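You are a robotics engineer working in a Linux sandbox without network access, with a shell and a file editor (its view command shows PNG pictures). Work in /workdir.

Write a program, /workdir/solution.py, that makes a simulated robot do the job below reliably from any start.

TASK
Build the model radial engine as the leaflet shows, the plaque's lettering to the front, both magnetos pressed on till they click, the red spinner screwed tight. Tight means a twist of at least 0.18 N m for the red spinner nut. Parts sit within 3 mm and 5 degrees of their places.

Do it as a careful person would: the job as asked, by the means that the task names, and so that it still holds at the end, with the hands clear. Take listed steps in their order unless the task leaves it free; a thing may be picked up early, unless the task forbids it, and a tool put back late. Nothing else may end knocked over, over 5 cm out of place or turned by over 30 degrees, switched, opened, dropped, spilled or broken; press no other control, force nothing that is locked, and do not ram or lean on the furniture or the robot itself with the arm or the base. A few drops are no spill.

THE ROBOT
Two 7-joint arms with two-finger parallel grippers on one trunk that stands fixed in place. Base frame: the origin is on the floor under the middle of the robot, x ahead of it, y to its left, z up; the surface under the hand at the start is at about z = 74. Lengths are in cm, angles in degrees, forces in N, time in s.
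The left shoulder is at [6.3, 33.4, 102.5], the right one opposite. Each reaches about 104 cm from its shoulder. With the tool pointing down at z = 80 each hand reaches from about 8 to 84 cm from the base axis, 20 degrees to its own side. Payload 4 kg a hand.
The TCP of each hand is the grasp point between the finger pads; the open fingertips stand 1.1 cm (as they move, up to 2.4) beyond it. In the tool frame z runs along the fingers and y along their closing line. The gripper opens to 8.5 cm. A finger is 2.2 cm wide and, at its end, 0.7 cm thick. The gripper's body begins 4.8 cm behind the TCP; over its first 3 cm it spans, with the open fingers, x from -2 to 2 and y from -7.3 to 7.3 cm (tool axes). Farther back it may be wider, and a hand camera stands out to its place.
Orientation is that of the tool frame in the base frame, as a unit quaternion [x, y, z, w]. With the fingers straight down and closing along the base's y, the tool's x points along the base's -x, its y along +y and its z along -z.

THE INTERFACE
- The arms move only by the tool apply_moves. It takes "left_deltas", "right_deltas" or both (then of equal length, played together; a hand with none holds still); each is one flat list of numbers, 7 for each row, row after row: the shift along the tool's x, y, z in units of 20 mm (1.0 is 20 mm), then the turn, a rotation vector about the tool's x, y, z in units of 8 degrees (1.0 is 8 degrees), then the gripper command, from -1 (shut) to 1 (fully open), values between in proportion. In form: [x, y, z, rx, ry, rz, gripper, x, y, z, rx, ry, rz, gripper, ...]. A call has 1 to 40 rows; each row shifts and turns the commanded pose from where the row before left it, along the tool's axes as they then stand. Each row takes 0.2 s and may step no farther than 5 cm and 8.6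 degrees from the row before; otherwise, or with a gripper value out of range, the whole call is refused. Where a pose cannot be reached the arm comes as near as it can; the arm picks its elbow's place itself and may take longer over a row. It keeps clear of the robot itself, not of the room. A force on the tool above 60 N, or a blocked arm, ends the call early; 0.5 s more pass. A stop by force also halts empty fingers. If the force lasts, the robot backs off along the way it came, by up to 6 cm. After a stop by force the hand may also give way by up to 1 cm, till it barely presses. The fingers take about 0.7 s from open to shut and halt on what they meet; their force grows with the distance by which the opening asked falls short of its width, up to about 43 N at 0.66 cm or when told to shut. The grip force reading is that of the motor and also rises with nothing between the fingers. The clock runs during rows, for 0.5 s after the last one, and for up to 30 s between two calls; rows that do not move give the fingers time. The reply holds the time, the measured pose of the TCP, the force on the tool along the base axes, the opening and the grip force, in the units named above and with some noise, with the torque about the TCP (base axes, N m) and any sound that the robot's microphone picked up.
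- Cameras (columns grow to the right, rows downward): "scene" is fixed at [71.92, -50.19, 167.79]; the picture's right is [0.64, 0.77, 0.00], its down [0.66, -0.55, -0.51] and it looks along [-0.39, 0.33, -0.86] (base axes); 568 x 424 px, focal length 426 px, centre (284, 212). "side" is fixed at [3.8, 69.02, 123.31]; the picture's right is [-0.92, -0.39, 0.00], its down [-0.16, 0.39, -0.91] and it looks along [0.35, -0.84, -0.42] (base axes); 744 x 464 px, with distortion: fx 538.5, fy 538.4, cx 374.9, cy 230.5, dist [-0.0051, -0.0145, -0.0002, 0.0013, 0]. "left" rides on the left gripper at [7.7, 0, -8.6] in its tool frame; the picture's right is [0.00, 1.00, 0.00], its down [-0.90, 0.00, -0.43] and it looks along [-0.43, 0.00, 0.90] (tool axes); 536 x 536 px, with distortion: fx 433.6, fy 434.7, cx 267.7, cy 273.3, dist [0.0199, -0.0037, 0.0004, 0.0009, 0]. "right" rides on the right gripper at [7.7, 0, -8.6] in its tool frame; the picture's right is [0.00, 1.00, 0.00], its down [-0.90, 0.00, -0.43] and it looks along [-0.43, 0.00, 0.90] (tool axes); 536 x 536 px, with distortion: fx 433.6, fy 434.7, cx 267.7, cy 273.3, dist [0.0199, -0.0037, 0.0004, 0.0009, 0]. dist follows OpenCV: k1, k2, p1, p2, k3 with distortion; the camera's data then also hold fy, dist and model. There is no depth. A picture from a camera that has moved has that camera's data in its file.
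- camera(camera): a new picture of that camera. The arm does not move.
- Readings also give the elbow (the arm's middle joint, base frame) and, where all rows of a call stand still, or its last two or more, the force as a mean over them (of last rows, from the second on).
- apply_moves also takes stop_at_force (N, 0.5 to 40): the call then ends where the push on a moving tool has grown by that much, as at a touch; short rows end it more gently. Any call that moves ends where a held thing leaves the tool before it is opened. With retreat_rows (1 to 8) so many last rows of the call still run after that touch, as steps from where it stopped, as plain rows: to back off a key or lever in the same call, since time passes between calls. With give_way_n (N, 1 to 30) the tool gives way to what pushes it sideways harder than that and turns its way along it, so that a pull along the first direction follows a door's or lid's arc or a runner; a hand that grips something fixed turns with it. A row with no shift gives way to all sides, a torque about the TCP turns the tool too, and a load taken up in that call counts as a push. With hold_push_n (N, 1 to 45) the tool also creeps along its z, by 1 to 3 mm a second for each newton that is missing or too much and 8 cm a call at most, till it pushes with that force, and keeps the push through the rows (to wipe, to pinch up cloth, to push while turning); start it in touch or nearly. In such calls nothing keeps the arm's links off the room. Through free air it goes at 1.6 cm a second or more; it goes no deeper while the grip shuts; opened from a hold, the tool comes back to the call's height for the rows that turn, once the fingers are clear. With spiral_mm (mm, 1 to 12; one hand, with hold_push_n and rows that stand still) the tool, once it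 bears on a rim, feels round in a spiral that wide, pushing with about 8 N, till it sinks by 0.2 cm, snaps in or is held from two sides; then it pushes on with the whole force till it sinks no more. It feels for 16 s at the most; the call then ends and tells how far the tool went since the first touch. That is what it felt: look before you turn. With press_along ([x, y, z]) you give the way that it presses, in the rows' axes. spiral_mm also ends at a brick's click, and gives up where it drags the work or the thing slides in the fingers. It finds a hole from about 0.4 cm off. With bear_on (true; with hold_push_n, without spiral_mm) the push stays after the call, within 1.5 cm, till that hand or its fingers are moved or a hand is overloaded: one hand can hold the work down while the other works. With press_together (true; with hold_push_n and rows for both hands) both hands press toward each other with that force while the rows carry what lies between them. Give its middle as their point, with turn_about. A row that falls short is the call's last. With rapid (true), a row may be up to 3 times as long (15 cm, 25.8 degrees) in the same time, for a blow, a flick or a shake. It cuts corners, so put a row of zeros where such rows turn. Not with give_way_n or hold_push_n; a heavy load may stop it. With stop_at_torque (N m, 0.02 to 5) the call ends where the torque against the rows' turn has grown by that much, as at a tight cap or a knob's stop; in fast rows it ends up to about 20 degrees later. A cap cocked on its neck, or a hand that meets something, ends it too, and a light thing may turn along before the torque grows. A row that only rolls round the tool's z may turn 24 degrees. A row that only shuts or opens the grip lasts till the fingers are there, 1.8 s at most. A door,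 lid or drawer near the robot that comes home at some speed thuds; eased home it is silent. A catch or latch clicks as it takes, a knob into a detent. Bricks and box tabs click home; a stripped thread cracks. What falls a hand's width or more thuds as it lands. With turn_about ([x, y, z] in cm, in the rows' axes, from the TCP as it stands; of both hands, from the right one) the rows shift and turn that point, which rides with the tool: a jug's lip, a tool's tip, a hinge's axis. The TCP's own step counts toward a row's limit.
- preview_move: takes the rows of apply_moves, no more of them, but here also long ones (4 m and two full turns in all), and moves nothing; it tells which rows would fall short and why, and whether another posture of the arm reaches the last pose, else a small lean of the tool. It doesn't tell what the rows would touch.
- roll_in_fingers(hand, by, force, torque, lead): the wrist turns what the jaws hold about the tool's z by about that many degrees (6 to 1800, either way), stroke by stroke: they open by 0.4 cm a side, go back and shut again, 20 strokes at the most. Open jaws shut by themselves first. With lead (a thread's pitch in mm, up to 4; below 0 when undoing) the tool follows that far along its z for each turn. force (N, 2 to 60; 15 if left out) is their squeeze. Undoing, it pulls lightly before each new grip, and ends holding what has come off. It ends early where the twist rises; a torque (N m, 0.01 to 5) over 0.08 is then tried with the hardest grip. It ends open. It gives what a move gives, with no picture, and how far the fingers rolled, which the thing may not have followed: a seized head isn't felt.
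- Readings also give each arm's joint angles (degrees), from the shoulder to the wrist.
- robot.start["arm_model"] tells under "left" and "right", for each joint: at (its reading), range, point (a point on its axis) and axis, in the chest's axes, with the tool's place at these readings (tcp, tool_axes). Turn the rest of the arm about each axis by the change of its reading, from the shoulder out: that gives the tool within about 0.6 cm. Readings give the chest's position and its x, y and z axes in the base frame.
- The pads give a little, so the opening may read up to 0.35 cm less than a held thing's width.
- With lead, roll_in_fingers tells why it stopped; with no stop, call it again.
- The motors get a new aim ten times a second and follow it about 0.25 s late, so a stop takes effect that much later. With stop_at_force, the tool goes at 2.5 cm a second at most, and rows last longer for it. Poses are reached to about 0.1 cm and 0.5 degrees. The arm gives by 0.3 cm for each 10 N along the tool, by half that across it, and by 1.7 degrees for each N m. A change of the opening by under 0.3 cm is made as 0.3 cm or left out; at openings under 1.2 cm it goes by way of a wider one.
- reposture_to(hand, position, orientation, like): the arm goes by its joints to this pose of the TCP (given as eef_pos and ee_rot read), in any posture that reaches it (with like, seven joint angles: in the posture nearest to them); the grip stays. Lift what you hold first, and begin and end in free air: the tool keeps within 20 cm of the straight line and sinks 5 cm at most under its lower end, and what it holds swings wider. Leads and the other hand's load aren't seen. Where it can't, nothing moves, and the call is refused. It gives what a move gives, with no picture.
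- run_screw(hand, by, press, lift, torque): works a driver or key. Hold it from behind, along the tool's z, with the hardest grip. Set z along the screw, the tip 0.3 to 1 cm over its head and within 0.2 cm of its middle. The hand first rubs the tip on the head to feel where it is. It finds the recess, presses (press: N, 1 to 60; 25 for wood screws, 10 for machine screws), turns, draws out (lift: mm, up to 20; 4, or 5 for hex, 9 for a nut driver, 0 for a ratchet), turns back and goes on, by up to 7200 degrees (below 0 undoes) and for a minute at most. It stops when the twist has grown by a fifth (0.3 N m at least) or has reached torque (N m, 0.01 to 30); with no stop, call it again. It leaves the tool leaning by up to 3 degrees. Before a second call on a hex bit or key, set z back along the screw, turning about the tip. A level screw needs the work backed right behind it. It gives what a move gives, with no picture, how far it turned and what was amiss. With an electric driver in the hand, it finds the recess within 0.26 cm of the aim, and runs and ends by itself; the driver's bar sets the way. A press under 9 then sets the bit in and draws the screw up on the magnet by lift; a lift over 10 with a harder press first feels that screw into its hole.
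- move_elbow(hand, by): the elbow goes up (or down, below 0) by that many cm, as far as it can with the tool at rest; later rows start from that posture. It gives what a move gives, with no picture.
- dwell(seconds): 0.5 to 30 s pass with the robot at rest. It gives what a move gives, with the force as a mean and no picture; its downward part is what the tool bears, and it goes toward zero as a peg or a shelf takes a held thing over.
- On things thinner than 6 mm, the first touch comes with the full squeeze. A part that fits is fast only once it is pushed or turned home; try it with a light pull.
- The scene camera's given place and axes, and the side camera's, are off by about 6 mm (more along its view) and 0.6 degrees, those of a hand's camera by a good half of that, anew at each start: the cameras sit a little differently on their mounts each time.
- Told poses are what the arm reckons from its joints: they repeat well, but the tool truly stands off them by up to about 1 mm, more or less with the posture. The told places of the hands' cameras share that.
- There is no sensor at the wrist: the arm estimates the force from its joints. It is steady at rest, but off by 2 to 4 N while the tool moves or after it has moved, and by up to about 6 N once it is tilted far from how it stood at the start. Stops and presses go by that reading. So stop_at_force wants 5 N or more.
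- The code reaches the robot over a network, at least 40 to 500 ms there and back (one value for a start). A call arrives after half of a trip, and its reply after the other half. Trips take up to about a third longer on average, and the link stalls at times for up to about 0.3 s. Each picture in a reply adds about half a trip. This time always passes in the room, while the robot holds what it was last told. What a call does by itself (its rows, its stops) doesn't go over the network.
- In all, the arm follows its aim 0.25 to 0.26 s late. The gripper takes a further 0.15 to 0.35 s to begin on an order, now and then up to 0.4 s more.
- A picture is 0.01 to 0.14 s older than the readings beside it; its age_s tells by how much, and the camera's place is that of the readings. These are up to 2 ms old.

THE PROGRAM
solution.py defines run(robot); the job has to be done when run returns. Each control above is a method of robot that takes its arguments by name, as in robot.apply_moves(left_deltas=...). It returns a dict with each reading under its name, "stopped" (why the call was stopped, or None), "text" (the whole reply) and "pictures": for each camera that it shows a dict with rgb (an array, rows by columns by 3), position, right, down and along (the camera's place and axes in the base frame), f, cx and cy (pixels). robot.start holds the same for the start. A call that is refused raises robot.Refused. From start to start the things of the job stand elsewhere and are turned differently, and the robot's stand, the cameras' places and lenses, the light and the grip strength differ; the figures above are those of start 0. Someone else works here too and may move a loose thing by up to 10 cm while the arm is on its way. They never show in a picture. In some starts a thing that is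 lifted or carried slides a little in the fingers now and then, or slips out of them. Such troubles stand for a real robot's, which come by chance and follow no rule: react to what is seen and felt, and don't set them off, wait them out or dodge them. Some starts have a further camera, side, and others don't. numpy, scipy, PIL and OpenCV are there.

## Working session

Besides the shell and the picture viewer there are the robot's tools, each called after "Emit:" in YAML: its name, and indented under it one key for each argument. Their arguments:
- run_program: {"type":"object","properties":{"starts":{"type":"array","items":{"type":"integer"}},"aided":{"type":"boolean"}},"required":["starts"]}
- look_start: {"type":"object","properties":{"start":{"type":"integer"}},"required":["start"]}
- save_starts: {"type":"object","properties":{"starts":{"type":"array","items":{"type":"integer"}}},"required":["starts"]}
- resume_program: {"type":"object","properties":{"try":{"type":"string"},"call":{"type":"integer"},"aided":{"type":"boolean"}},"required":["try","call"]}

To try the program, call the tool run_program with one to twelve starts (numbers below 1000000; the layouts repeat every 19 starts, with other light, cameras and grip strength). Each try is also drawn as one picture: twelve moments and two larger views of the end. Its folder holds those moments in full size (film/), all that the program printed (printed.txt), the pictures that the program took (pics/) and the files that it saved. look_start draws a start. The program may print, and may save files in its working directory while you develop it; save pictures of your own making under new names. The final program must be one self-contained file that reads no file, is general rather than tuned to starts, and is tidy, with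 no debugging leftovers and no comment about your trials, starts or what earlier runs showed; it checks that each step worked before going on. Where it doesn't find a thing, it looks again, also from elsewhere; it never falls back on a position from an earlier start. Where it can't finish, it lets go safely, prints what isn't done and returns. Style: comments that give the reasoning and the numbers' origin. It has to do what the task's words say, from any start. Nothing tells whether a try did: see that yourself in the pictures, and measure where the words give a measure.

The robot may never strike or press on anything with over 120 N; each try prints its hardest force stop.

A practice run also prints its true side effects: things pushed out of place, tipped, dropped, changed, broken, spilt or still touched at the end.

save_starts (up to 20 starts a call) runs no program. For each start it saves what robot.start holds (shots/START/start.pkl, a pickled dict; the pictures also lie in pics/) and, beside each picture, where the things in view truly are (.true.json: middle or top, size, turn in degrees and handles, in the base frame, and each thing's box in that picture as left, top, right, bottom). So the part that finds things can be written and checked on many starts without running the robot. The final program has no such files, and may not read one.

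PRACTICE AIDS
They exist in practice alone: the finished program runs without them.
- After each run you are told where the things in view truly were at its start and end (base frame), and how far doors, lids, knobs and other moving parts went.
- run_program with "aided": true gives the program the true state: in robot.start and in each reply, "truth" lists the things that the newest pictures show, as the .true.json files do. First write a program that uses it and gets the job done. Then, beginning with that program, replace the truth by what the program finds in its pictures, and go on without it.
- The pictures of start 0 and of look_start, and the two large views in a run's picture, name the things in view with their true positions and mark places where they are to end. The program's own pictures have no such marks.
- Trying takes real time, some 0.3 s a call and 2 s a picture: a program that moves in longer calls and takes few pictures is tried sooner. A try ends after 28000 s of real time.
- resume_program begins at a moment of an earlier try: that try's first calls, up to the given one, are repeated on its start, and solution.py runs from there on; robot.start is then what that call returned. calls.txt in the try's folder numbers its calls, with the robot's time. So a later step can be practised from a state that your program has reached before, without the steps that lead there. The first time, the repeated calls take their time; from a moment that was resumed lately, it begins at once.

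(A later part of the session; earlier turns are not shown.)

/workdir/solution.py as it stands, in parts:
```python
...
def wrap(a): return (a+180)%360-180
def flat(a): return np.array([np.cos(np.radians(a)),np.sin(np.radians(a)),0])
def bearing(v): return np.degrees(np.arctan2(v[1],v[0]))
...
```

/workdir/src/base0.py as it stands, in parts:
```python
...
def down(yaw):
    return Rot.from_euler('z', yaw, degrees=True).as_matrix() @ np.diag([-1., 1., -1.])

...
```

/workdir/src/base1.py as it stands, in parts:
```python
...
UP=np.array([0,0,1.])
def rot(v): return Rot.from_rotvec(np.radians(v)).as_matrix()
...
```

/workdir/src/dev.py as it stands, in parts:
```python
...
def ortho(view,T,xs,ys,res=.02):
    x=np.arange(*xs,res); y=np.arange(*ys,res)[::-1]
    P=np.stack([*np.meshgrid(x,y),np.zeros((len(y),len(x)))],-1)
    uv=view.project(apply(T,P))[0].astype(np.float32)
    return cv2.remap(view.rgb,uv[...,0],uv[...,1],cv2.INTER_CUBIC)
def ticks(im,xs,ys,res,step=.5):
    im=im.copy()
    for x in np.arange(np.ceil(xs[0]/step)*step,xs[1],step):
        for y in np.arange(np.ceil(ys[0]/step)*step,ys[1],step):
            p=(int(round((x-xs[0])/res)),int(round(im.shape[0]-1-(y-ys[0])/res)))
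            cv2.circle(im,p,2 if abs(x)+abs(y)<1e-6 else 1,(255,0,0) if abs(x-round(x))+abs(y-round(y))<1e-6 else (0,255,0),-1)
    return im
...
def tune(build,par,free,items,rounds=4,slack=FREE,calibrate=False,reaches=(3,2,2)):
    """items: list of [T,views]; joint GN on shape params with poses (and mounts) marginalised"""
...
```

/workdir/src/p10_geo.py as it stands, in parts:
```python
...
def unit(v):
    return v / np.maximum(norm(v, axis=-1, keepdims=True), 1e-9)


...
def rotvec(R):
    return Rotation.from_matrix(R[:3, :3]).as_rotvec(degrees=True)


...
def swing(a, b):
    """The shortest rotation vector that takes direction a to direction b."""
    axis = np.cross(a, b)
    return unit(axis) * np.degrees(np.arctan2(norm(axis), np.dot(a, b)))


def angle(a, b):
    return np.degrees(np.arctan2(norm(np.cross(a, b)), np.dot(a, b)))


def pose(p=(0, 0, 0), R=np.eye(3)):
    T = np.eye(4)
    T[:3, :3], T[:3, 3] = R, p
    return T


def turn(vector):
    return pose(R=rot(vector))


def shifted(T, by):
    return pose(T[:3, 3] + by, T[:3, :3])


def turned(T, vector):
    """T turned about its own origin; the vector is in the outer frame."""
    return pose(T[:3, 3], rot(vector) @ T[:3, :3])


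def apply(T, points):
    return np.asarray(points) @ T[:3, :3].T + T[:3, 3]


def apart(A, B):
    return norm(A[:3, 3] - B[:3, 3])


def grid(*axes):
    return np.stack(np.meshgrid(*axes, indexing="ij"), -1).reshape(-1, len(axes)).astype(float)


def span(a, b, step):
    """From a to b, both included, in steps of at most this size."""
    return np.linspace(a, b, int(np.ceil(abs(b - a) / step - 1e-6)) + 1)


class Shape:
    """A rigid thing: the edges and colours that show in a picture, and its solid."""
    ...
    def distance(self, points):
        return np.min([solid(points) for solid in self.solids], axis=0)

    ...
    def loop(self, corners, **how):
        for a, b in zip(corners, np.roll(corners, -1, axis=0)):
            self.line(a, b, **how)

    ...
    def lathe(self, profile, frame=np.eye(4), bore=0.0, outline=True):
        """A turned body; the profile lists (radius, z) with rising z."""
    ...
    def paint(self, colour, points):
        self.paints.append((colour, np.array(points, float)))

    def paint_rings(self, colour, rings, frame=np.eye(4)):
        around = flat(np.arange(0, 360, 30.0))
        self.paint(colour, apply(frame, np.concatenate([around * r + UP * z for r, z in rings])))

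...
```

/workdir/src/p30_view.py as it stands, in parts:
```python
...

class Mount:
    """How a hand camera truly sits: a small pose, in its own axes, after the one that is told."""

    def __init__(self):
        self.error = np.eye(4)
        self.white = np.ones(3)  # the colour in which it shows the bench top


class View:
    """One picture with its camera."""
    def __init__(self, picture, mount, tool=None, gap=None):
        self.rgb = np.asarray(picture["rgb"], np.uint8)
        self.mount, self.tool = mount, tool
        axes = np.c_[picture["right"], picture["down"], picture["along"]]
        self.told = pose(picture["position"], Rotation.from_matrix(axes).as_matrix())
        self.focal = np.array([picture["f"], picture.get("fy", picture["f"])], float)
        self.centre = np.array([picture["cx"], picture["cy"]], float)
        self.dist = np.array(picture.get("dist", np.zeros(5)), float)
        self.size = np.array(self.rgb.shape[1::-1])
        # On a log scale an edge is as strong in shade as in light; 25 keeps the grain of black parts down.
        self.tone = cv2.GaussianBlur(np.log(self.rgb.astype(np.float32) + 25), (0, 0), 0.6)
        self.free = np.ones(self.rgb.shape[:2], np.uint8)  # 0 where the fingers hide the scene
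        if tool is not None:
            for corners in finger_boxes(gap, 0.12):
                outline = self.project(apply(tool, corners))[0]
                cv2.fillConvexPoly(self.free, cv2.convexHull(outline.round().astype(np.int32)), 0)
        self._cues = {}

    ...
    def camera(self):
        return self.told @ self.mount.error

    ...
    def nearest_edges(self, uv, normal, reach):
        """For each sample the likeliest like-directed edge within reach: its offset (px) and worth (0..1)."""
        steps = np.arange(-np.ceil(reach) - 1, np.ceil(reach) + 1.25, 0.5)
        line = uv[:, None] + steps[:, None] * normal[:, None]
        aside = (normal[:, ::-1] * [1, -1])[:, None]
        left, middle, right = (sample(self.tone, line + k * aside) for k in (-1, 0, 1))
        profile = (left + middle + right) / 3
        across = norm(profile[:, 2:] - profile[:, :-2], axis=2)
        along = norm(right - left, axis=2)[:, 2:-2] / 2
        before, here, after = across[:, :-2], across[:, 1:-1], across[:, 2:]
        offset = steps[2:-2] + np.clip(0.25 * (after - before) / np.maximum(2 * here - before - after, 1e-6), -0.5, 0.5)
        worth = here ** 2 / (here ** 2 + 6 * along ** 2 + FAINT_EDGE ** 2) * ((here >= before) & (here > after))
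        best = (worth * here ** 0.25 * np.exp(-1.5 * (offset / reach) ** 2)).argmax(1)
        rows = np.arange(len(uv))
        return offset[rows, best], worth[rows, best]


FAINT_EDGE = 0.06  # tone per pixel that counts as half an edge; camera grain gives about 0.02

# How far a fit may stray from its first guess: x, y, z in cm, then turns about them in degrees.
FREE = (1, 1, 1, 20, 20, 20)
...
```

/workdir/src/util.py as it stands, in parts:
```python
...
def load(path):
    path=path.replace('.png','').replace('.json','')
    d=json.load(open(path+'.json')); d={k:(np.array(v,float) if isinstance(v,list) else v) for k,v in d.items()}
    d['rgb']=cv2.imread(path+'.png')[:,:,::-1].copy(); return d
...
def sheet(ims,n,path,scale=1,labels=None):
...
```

View /workdir/v/a.png

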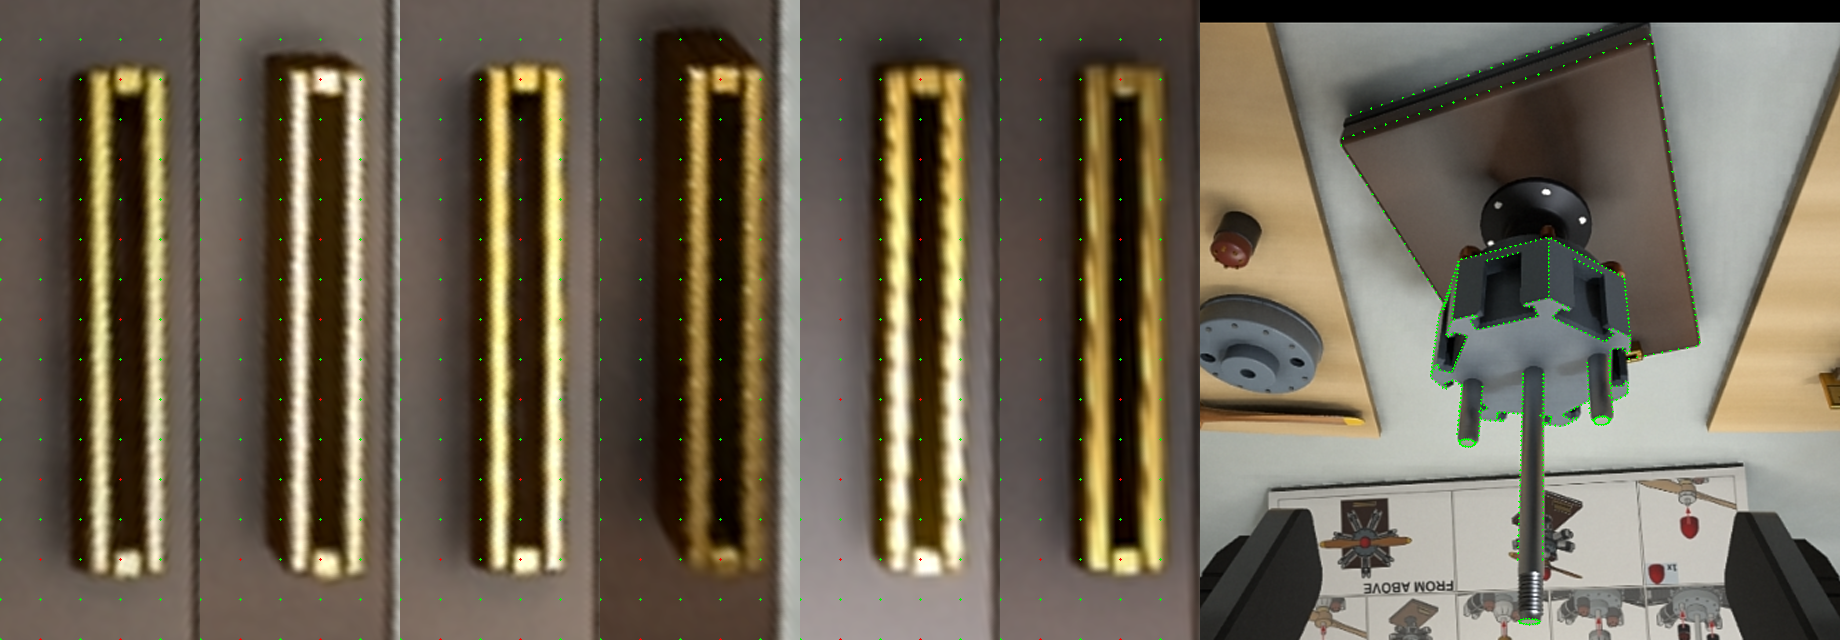

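```bash
cd /workdir
cat > /tmp/t.py <<'EOF'
import sys; sys.path.insert(0,'src')
from dev import *
M=Mount(); v=lambda n,s='left':View(load(f'runs/004_start0/pics/{n:03d}_{s}'),M)
def o(view,c,yaw,xs,ys,res=.0125): return ticks(ortho(view,pose(c,rot(UP*yaw)),xs,ys,res),xs,ys,res)
def side(view,c,xs,ys,res=.0125):
    d=unit((np.array(c)-view.camera[:3,3])*[1,1,0]); return ticks(ortho(view,pose(c,np.c_[np.cross(d,UP),UP,-d]),xs,ys,res),xs,ys,res)
a=[o(v(53),[38,21.7,77.3],2,(-3.6,3.6),(-2,2)),o(v(65),[40.8,28.8,75.6],4,(-3.6,3.6),(-2,2)),o(v(53),[38,21.7,76.2],2,(-3.6,3.6),(-2,2))]
M.error=pickle.load(open('v/s0.pkl','rb'))[1]
def pt(view,uv,z): r=view.camera[:3,:3]@[*((np.array(uv)-view.centre)/view.focal),1]; c=view.camera[:3,3]; return c+r*(z-c[2])/r[2]
sp=pt(v(40,'right'),(347/1.2,232/1.2),76); print(sp); sp[2]=74.9
b=[side(v(21,'right'),sp,(-2.4,2.4),(-1,4)),side(v(43,'right'),sp,(-2.4,2.4),(-1,4)),side(v(38,'right'),[36.2,-26.6,74.9],(-1.6,1.6),(-1,4)),side(v(38,'right'),[44.5,-28.8,74.9],(-4.4,4.4),(-1,4))]
c=o(v(45,'right'),[52,-36.8,75.7],86,(-10.8,10.8),(-2,2)); d=o(v(25,'right'),[52,-36.8,75.7],86,(-3,18.6),(-2,2))
sheet([np.hstack(a),np.hstack(b),c,d],1,'v/a.png')
EOF
python3 /tmp/t.py
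```

```text
[ 26.488 -43.761  76.   ]
```

View /workdir/v/a.png

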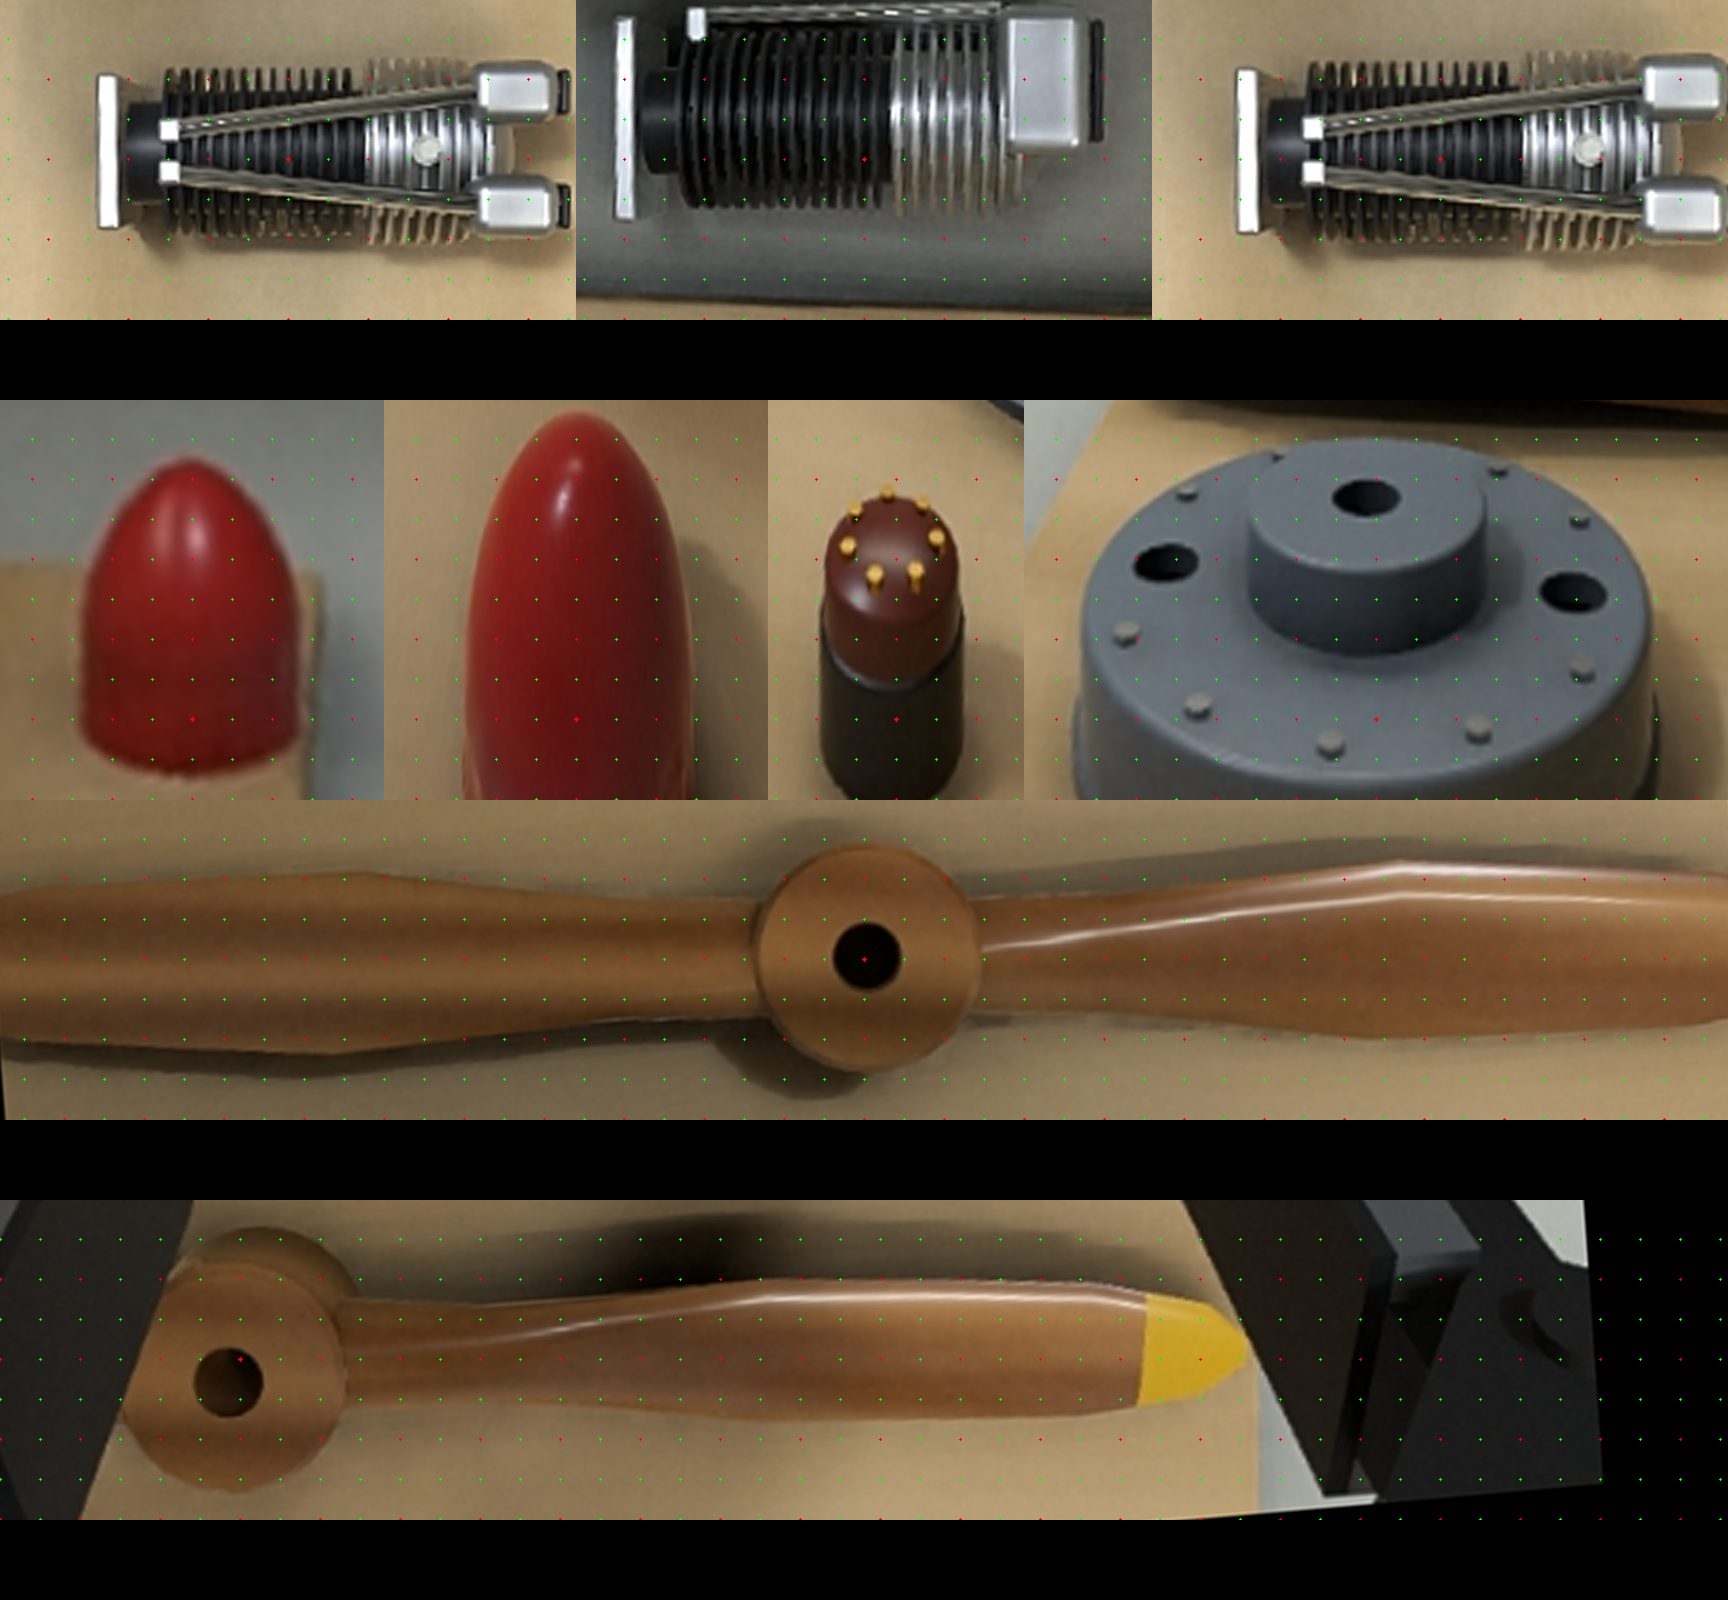

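```bash
cd /workdir; cat > src/p20_parts.py <<'EOF'
# ---------------------------------------------------------------------------
# The kit and the gripper. Sizes are measured on calibrated close-up pictures.
# ---------------------------------------------------------------------------

BENCH = 74.0  # the bench top, as the task states
BOARD = 0.9  # thickness of the two wooden boards on which the kit is laid out

# The stand's frame: origin on the bench under the shaft, x toward the plaque, z up.
DECK, GROOVE_X, GROOVE_TOP = 1.73, 10.08, 2.6
CASE_TOP, CASE_FACE, SLOT_FLOOR, SLOT_BACK = 10.54, 3.68, 7.93, 2.97
SLOTS = 180 + np.arange(7) * 360 / 7
STUD_Y, STUD_TOP, SHAFT_TOP = 2.57, 13.27, 19.9
BORE = 0.425


def fingertip(gap):
    """How far the fingertips stand beyond the TCP: they swing on 5.7 cm links, from 1.1 (open) to 2.4 (shut)."""
    return np.sqrt(5.715 ** 2 - (gap / 2 - 0.55) ** 2) - 3.27


def finger_boxes(gap, margin=0.0):
    """Corners of boxes around each finger's pad, its backing and its joint, in the tool's frame."""
    tip, m = fingertip(gap), margin
    return [grid([-wide - m, wide + m], [side * (gap / 2 - m), side * (gap / 2 + thick + m)], [tip - high, tip - low + m])
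            for side in (-1, 1) for wide, thick, low, high in ((1.1, 0.7, 0, 3.8), (1.1, 1.35, 0.7, 4), (1.4, 3.1, 4, 5.5))]


def stand_shape():
    s = Shape(0.2)
    s.box([-6.5, 11.3], [-6.5, 6.5], [0, DECK], 0)
    for z in (0, DECK):
        s.loop([(-6.5, -6.5, z), (11.3, -6.5, z), (11.3, 6.5, z), (-6.5, 6.5, z)], spacing=0.5)
    s.box([GROOVE_X - 0.5, GROOVE_X + 0.5], [-3.15, 3.15], [DECK, GROOVE_TOP], 0)
    for x, y in ((0.21, 2.85), (0.49, 3.15)):
        s.loop([(GROOVE_X + i * x, j * y, GROOVE_TOP) for i, j in ((-1, -1), (1, -1), (1, 1), (-1, 1))], spacing=0.3)
    corner = CASE_FACE * np.tan(np.pi / 7)
    half = [(SLOT_BACK, 1.17), (3.51, 1.17), (3.51, 0.87), (CASE_FACE, 0.87), (CASE_FACE, corner)]
    face = [(x, -y, CASE_TOP) for x, y in half[-2::-1]] + [(x, y, CASE_TOP) for x, y in half]
    s.loop(np.concatenate([apply(turn(UP * a), face) for a in SLOTS]))
    for a in SLOTS:
        for end in ((CASE_FACE, -corner, 7.5), (CASE_FACE, corner, CASE_TOP)):
            s.line(*apply(turn(UP * a), [end, (CASE_FACE, corner, 7.5)]), spacing=0.3)
    s.solids.append(lambda p: np.maximum((p @ flat(SLOTS).T).max(-1) - CASE_FACE,
                                         np.maximum(p[..., 2] - CASE_TOP, 7.5 - p[..., 2])))
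    s.lathe([(2.4, DECK), (2.4, 2.1), (1.5, 2.2), (1.5, 6.4), (3.2, 6.5), (3.2, 7.5)], outline=False)
    for y, top in ((0, SHAFT_TOP), (-STUD_Y, STUD_TOP), (STUD_Y, STUD_TOP)):
        s.lathe([(0.4, CASE_TOP), (0.4, top - 0.25), (0.29, top)], pose(Y * y))
        s.ring(0.29, top, pose(Y * y))
    s.paint_rings("slate", [(1.5, CASE_TOP), (2.5, CASE_TOP)])
    s.paint("dim", grid(span(-5.7, 10.5, 1.5), span(-5.7, 5.7, 1.5), [DECK]))
    s.paint("brass", grid([GROOVE_X - 0.35, GROOVE_X + 0.35], span(-3, 3, 0.5), [GROOVE_TOP]))
    return s


def cylinder_shape(ft=0.26, fw=0.97, fz0=-1.2, fz1=1.25, neck=0.68, b0=0.78, b1=3.3, rb=1.06, rh=1.18, r0=4.75, r1=5.75, ry0=0.33, ry1=1.08, rz0=-0.4, rz1=1.35, cap=5.95, py0=0.26, pz0=1.22, py1=0.72, pz1=1.25, tx=0.9, sx=4.1, sz=1.5):
    """Origin in the back of the flange, x along the barrel, the push rods toward z."""
    s = Shape(0.14)
    s.box([0, ft], [-fw, fw], [fz0, fz1], 1.5)
    axis = turn(Y * 90)
    s.lathe([(neck, ft), (neck, b0)], axis)
    s.lathe([(rb, b0), (rb, b1)], axis)
    s.lathe([(rh, b1), (rh, r0)], axis)
    s.ring(rb, b0, axis, 0.5)
    s.ring(rh, b1, axis)
    for side in (-1, 1):
        s.box([r0, r1], [side * ry0, side * ry1], [rz0, rz1], 0.7)
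        s.box([r1, cap], [side * 0.42, side * 1.0], [-0.25, 1.25], 0)
        s.loop([(cap, side * y, z) for y, z in ((0.42, -0.25), (1.0, -0.25), (1.0, 1.25), (0.42, 1.25))], weight=0.7)
        foot, head = np.array([tx, side * py0, pz0]), np.array([r0, side * py1, pz1])
        s.lathe([(0.11, 0), (0.11, norm(head - foot))], pose(foot, rot(swing(UP, head - foot))))
        s.paint("steel", grid([5.05, 5.25, 5.45], [side * 0.6, side * 0.8], [rz0, rz1]))
        s.paint("steel", grid([5.05, 5.45], [side * ry1], [-0.1, 0.3, 0.7, 1.1]))
    s.paint_rings("black", [(rb, x) for x in (1.1, 1.7, 2.3, 2.9)], axis)
    s.paint_rings("busy", [(rh, x) for x in (3.7, 4.3)], axis)
    return s


def plaque_shape():
    """Origin in the middle of its lower edge, the lettering toward x."""
    s = Shape(0.2)
    s.box([-0.15, 0.15], [-2.8, 2.8], [0, 2.7], 0)
    s.loop([(-0.15, -2.8, 2.7), (0.15, -2.8, 2.7), (0.15, 2.8, 2.7), (-0.15, 2.8, 2.7)])
    for x, y in grid([-0.15, 0.15], [-2.8, 2.8]):
        s.line((x, y, 0.3), (x, y, 2.7), 2)
    s.paint("brass", grid([-0.15, 0.15], span(-2.5, 2.5, 0.5), [1.3, 1.9, 2.5]))
    s.paint("brass", grid([0], span(-2.6, 2.6, 0.3), [2.7]))
    return s


def turned_shape(profile, rings, paints, bore=BORE):
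    """A round part: origin in the middle of its foot. Rings and paints are given as (radius, z)."""
    s = Shape()
    s.lathe(profile, bore=bore)
    for ring in rings:
        s.ring(*ring)
    if bore:
        s.ring(bore, 0, weight=2)
        s.ring(bore, profile[-1][1], weight=2)
    for colour, places in paints.items():
        s.paint_rings(colour, places)
    return s


def washer_shape(radius, height, colour, bore=BORE):
    middle = (radius + BORE) / 2
    rims = [(radius, 0), (radius, height)]
    return turned_shape(rims, rims, {colour: [(middle, 0), (middle, height)] + [(radius, height / 2)] * (colour == "brass")}, bore)


def gear_shape(r=1.8, h=0.8, hub=0.75, top=1.4, bore=BORE):
    profile = [(r, 0), (r, h), (hub, h + 0.01), (hub, top)]
    return turned_shape(profile, profile, {"brass": [(1.0, h), (1.5, h), (0.6, top), (1.2, 0)]}, bore)


def cover_shape(lip=3.55, r=3.45, h=1.8, boss=1.5, top=2.8, hy=STUD_Y, hr=0.44, bore=BORE):
    profile = [(lip, 0), (lip, 0.3), (r, 0.31), (r, h), (boss, h + 0.01), (boss, top)]
    s = turned_shape(profile, profile[:1] + profile[3:], {"slate": [(1.0, top), (2.0, h), (3.2, h), (3.2, 0)]}, bore)
    for y in (-hy, hy):
        s.ring(hr, h, pose(Y * y), 2)
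    return s


def nose_shape(r=1.5, h=0.8, rt=1.0, top=2.2, bore=BORE):
    return turned_shape([(r, 0), (r, h), (rt, top)], [(r, 0), (rt, top)], {"steel": [(0.72, top), (1.0, 0)]}, bore)


def magneto_shape(r=0.92, h=1.3, rc=0.83, sh=1.95, top=2.2):
    return turned_shape([(r, 0), (r, h), (rc, h + 0.01), (rc, sh), (0.65, (sh + top) / 2 + 0.03), (0.2, top)],
                        [(r, 0), (r, h), (rc, sh)],
                        {"black": [(r, 0.4), (r, 0.9)], "maroon": [(0.3, top), (rc, sh), (rc, 1.6)]}, 0)


def spinner_shape(r=1.4, r1=1.37, r2=1.22, r3=0.92, r4=0.5, top=3.2):
    profile = [(r, 0), (r, 0.9), (r1, 1.4), (r2, 1.95), (r3, 2.5), (r4, 2.98), (0.1, top)]
    return turned_shape(profile, [(r, 0), (r, 0.9)][:2], {"red": profile[1:-1] + [(r, 0.3), (1.0, 0)]}, 0)


def propeller_shape(w0=0.68, w1=0.72, w2=1.1, w3=0.95, w4=0.7, d0=0.3, d1=0.35, d2=0.4, d3=0.25, d4=0.15, zc=0.7, bore=BORE):
    """The blades lie along y."""
    s = washer_shape(1.4, 1.4, "brown", bore)
    stations = [(1.4, w0, d0), (3.2, w1, d1), (6.5, w2, d2), (10.5, w3, d3), (11.8, w4, d4), (12.5, 0.15, 0)]
    for side in (-1, 1):
        for edge in (-1, 1):
            rim = [(side * edge * wide, side * y, zc - edge * rise) for y, wide, rise in stations]
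            s.hull = np.r_[s.hull, rim]
            for a, b in zip(rim, rim[1:]):
                s.line(a, b, 0.7, 0.4)
        s.paint("brown", grid([-0.3, 0.3], side * span(2, 11, 0.7), [0.9]))
        s.paint("yellow", grid([-0.25, 0, 0.25], side * span(11.55, 12.05, 0.15), [0.9]))
    s.solids.append(lambda p: np.maximum((np.abs(p - UP * 0.7) - [0.9, 12.5, 0.2]).max(-1), 0.5 - np.abs(p[..., 1])))
    return s


STAND = stand_shape()
SHAPES = {"plaque": plaque_shape(), "cylinder": cylinder_shape(), "cam gear": gear_shape(), "front cover": cover_shape(),
          "magneto": magneto_shape(), "nose case": nose_shape(), "thrust collar": washer_shape(1.0, 1.0, "brass"),
          "propeller": propeller_shape(), "hub plate": washer_shape(1.4, 0.8, "steel"), "spinner": spinner_shape()}


def box_points(corners, step):
    """Points on the faces of an upright box."""
    low, high = corners.min(0), corners.max(0)
    points = grid(*(span(a, b, step) for a, b in zip(low, high)))
    return points[(np.isclose(points, low) | np.isclose(points, high)).any(1)]


# The knuckles, the box behind the hand, the camera with its stalk, the white sensor head and the wrist.
BODY = np.concatenate(
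    [box_points(grid(*box), 1.0) for box in (
        ([-2, 2], [-6.3, 6.3], [-9.5, -6]), ([-2, 2], [-5.3, 5.3], [-6, -4.5]), ([-5.4, -2.7], [-1.6, 1.6], [-12, -8.3]),
        ([6.3, 9.5], [-1.4, 1.4], [-11.5, -8.4]), ([3.5, 6.5], [-0.5, 0.5], [-12, -10.4]), ([3.5, 7.8], [-4.5, 4.5], [-16.5, -14.2]))]
    + [3.9 * flat(np.arange(0, 360, 20.0)) - UP * z for z in (10.2, 12, 14, 17, 20, 24, 28)])


def finger_points(gap):
    return np.concatenate([box_points(corners, 0.6) for corners in finger_boxes(gap)])


EOF
cat > src/p50_hand.py <<'EOF'
# ---------------------------------------------------------------------------
# Moving an arm
# ---------------------------------------------------------------------------

CAMERA_AT, CAMERA_ALONG, CAMERA_SLANT = np.array([7.7, 0, -8.6]), np.array([-0.431, 0, 0.902]), 25.5
TRAVEL = BENCH + SHAFT_TOP + 6.5  # at this height of the TCP, the fingers and their load clear the shaft


class Trouble(Exception):
    """A step did not work."""


def attitude(yaw, lean=(0, 0, 0)):
    """Fingers down and the camera facing this bearing, then leaned by a level rotation vector."""
    return rot(lean) @ rot(UP * yaw) @ np.diag([-1.0, 1, -1])


def yaw_and_lean(T):
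    lean = swing(-UP, T[:3, 2])
    return bearing(rot(-lean) @ -T[:3, 0]), lean


def viewpoint(target, distance, yaw, slant=CAMERA_SLANT):
    """The tool pose from which the camera looks at the target, this far from straight down."""
    R = attitude(yaw, flat(yaw - 90) * (slant - CAMERA_SLANT))
    return pose(target - R @ (CAMERA_AT + distance * CAMERA_ALONG), R)


class Hand:
    def __init__(self, robot, side):
        self.robot, self.side = robot, side
        self.sign = 1 if side == "left" else -1
        model = robot.start["arm_model"][side]
        joints = np.array(model["point"])
        self.shoulder = np.array(robot.start["chest position"]) + [*joints[0, :2], joints[1, 2]]
        self.upper, self.fore = norm(joints[3] - joints[1]), norm(joints[5] - joints[3])
        self.neck = norm(model["tcp"] - joints[5])
        self.mount = Mount()
        self.command = 1.0
        self.read(robot.start)

    def read(self, reply):
        self.reply = reply
        self.T = pose(reply[self.side + "_eef_pos"], Rotation.from_quat(reply[self.side + "_ee_rot"]).as_matrix())
        self.gap = reply[self.side + "_finger_gap"]
        self.force = np.array(reply[self.side + "_wrist_force"])
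        return reply

    def arm(self, T):
        """Wrist and elbow for a tool pose, with the elbow as high as it goes."""
        wrist = T[:3, 3] - self.neck * T[:3, 2]
        line, length = unit(wrist - self.shoulder), norm(wrist - self.shoulder)
        along = np.clip((self.upper ** 2 - self.fore ** 2 + length ** 2) / (2 * length), 0, self.upper)
        return wrist, self.shoulder + along * line + np.sqrt(self.upper ** 2 - along ** 2) * unit(UP - line * line[2])

    def reaches(self, T):
        """Within the elbow's (2 to 145 degrees) and the wrist's (117 degrees) range, with some to spare."""
        wrist, elbow = self.arm(T)
        outward = unit(np.cross(UP, wrist - self.shoulder))
        bend = swing(wrist - elbow, T[:3, 2])
        return 20 < angle(elbow - self.shoulder, wrist - elbow) < 142 and norm(bend) < 113 and bend @ outward > 8

    def twist(self, T):
        """The last joint's angle for a tool pose; its stops are at 175 degrees either way."""
        wrist, elbow = self.arm(T)
        hinge = np.cross(T[:3, 2], wrist - elbow)
        return np.degrees(np.arctan2(hinge @ T[:3, 0], hinge @ T[:3, 1]))

    def eased(self, T):
        """The pose, leaned toward or away from the shoulder as little as it takes to reach it."""
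        axis = unit(np.cross(T[:3, 3] - self.shoulder, UP))
        leans = (turned(T, axis * a) for a in sorted(range(-60, 61, 3), key=abs))
        return next((lean for lean in leans if self.reaches(lean)), T)

    def rows(self, poses, step, unwind):
        """Rows through the poses. They start from the measured pose, which takes out what the last move left."""
        rows, here = [], self.T
        twist = self.sign * self.reply[self.side + "_joint angles"][6]
        for goal in poses:
            start, (yaw0, lean0), (yaw1, lean1) = here, yaw_and_lean(here), yaw_and_lean(goal)
            spin = wrap(yaw1 - yaw0)
            twist += wrap(bearing(self.arm(goal)[0] - self.shoulder) - bearing(self.arm(start)[0] - self.shoulder)) - spin
            twist += wrap(self.twist(goal) - twist)
            if goal is unwind:  # go round the other way where the short way meets the last joint's stop
                spin, twist = spin + twist - wrap(twist), wrap(twist)
            n = int(max(apart(start, goal) / step, (abs(spin) + norm(lean1 - lean0)) / 8.4)) + 1
            for f in np.arange(1, n + 1) / n:
                there = pose(start[:3, 3] + f * (goal[:3, 3] - start[:3, 3]),
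                             attitude(yaw0 + f * spin, lean0 + f * (lean1 - lean0)))
                delta = inv(here) @ there
                rows.append([*delta[:3, 3] / 2, *rotvec(delta) / 8, self.command])
                here = there
        return rows

    def still(self, count):
        return [[0] * 6 + [self.command]] * count

    def play(self, rows, **options):
        """Returns why the move was stopped, or None."""
        for i in range(0, len(rows), 40):
            deltas = {self.side + "_deltas": [float(x) for row in rows[i:i + 40] for x in row]}
            if self.read(self.robot.apply_moves(**deltas, **options))["stopped"]:
                break
        return self.reply["stopped"]

    def go(self, *poses, step=4.0, rest=0, unwind=None, **options):
        return self.play(self.rows(poses, step, unwind) + self.still(rest), **options)

    def travel(self, goal):
        """Up, across above everything on the bench, and down to the goal."""
        if self.arm(self.T)[1][2] - self.reply[self.side + "_elbow"][2] > 1.5:
            # Left to itself the elbow drifts outward, where there is a wall.
            self.read(self.robot.move_elbow(hand=self.side, by=30))
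        up, over = (self.eased(shifted(T, UP * max(0, TRAVEL - T[2, 3]))) for T in (self.T, goal))
        return self.go(up, over, goal, rest=1, unwind=over)

    def open_to(self, gap):
        self.command = float(np.clip(gap / 4.25 - 1, -1, 1))
        return self.play(self.still(2))

    def picture(self):
        return View(self.robot.camera(camera=self.side)["pictures"][self.side], self.mount, self.T, self.gap)


EOF
python3 - <<'EOF'
s=open('/workdir/src/p30_view.py').read()
s=s.replace('''        # On a log scale an edge is as strong in shade as in light; 25 keeps the grain of black parts down.
        self.tone = cv2.GaussianBlur(np.log(self.rgb.astype(np.float32) + 25), (0, 0), 0.6)
''','''        self.tone = cv2.GaussianBlur(self.rgb.astype(np.float32), (0, 0), 0.6)
''')
s=s.replace('''        worth = here ** 2 / (here ** 2 + 6 * along ** 2 + FAINT_EDGE ** 2) * ((here >= before) & (here > after))
''','''        faint = faint_edge(profile[:, 2:-2])
        worth = here ** 2 / (here ** 2 + 6 * along ** 2 + faint ** 2) * ((here >= before) & (here > after))
''')
s=s.replace('''FAINT_EDGE = 0.06  # tone per pixel that counts as half an edge; camera grain gives about 0.02

''','')
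s=s.replace('''class Mount:''','''def faint_edge(colour):
    """The change per pixel that counts as half an edge: about three times the cameras' grain."""
    return 1.5 + 0.03 * colour.mean(-1)


class Mount:''')
open('/workdir/src/p30_view.py','w').write(s)
EOF
cat src/p[0-9]*.py > solution.py; cat >> solution.py <<'EOF'
import json
def run(robot):
    L=Hand(robot,'left'); R=Hand(robot,'right'); log=[]
    state={'truth':robot.start['truth']}
    def look(H,tag,T,far=True):
        st=H.travel(T) if far else H.go(T,rest=1)
        if st or apart(T,H.T)>.4 or norm(rotvec(inv(T)@H.T))>2: print('short',H.side,tag,st,apart(T,H.T).round(1),T[:3,3].round(0),H.reply[H.side+'_joint angles'])
        r=robot.camera(camera=H.side); state['truth']=r['truth']
        log.append(dict(tag=tag,side=H.side,T=H.T.tolist(),gap=H.gap,q=H.reply[H.side+'_joint angles'],tw=H.twist(H.T),t=H.reply['time_s'],truth=r['truth']))
    def park(H): H.travel(pose([36,40*H.sign,106],attitude(60*H.sign)))
    def stand():
        st=state['truth'][0]; return pose([*(np.array(st['centre'])-2.4*flat(st['yaw']-90))[:2],74],rot(UP*(st['yaw']-90)))
    pts=np.r_[BODY,finger_points(8.5)]
    def ok(H,T): return H.reaches(T) and STAND.distance(apply(inv(stand())@T,pts)).min()>1.5 and STAND.distance(apply(inv(stand())@shifted(T,UP*5),pts)).min()>1.5
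    park(R)
    for H in (L,R):
        for x,y,sl in ((34,12,5),(60,12,22),(60,39,22),(34,39,5)):
            tg=np.array((x,y*H.sign,75.))
            look(H,'survey',viewpoint(tg,43/np.cos(np.radians(sl)),bearing(tg-H.shoulder)+H.sign*30,sl))
        for k,(dy,sl,d,off) in enumerate(((30,30,25,4),(130,15,24,-4),(215,0,23,4),(300,25,25,-4))):
            c=stand()[:3,3]+UP*11; yaw=bearing(c-H.shoulder)+H.sign*dy
            look(H,'stand',H.eased(viewpoint(c+off*flat(yaw+90),d,yaw,sl)))
        for i,t in enumerate(state['truth']):
            if i==0 or (H is L)!=(t['name'] in ('engine cylinder','brass plaque')): continue
            if t['name']=='engine cylinder' and t['tilt']<2 and t['centre'][2]>76 and i%3: continue
            c=np.array(t['centre'])
            y0=t['yaw']+180 if t['name']=='engine cylinder' else bearing(c-H.shoulder)+H.sign*60
            for dy in (0,45,-45,90,-90,135,-135,180):
                B=H.eased(viewpoint(c,18,y0+dy)); A=H.eased(B@pose([-5,2.5,-2]))
                if ok(H,A) and ok(H,B): look(H,i,A); look(H,i,B,False); break
        park(H)
    json.dump(log,open('log.json','w'))
EOF
python3 -c "import solution"
```

```text
(no output)
```

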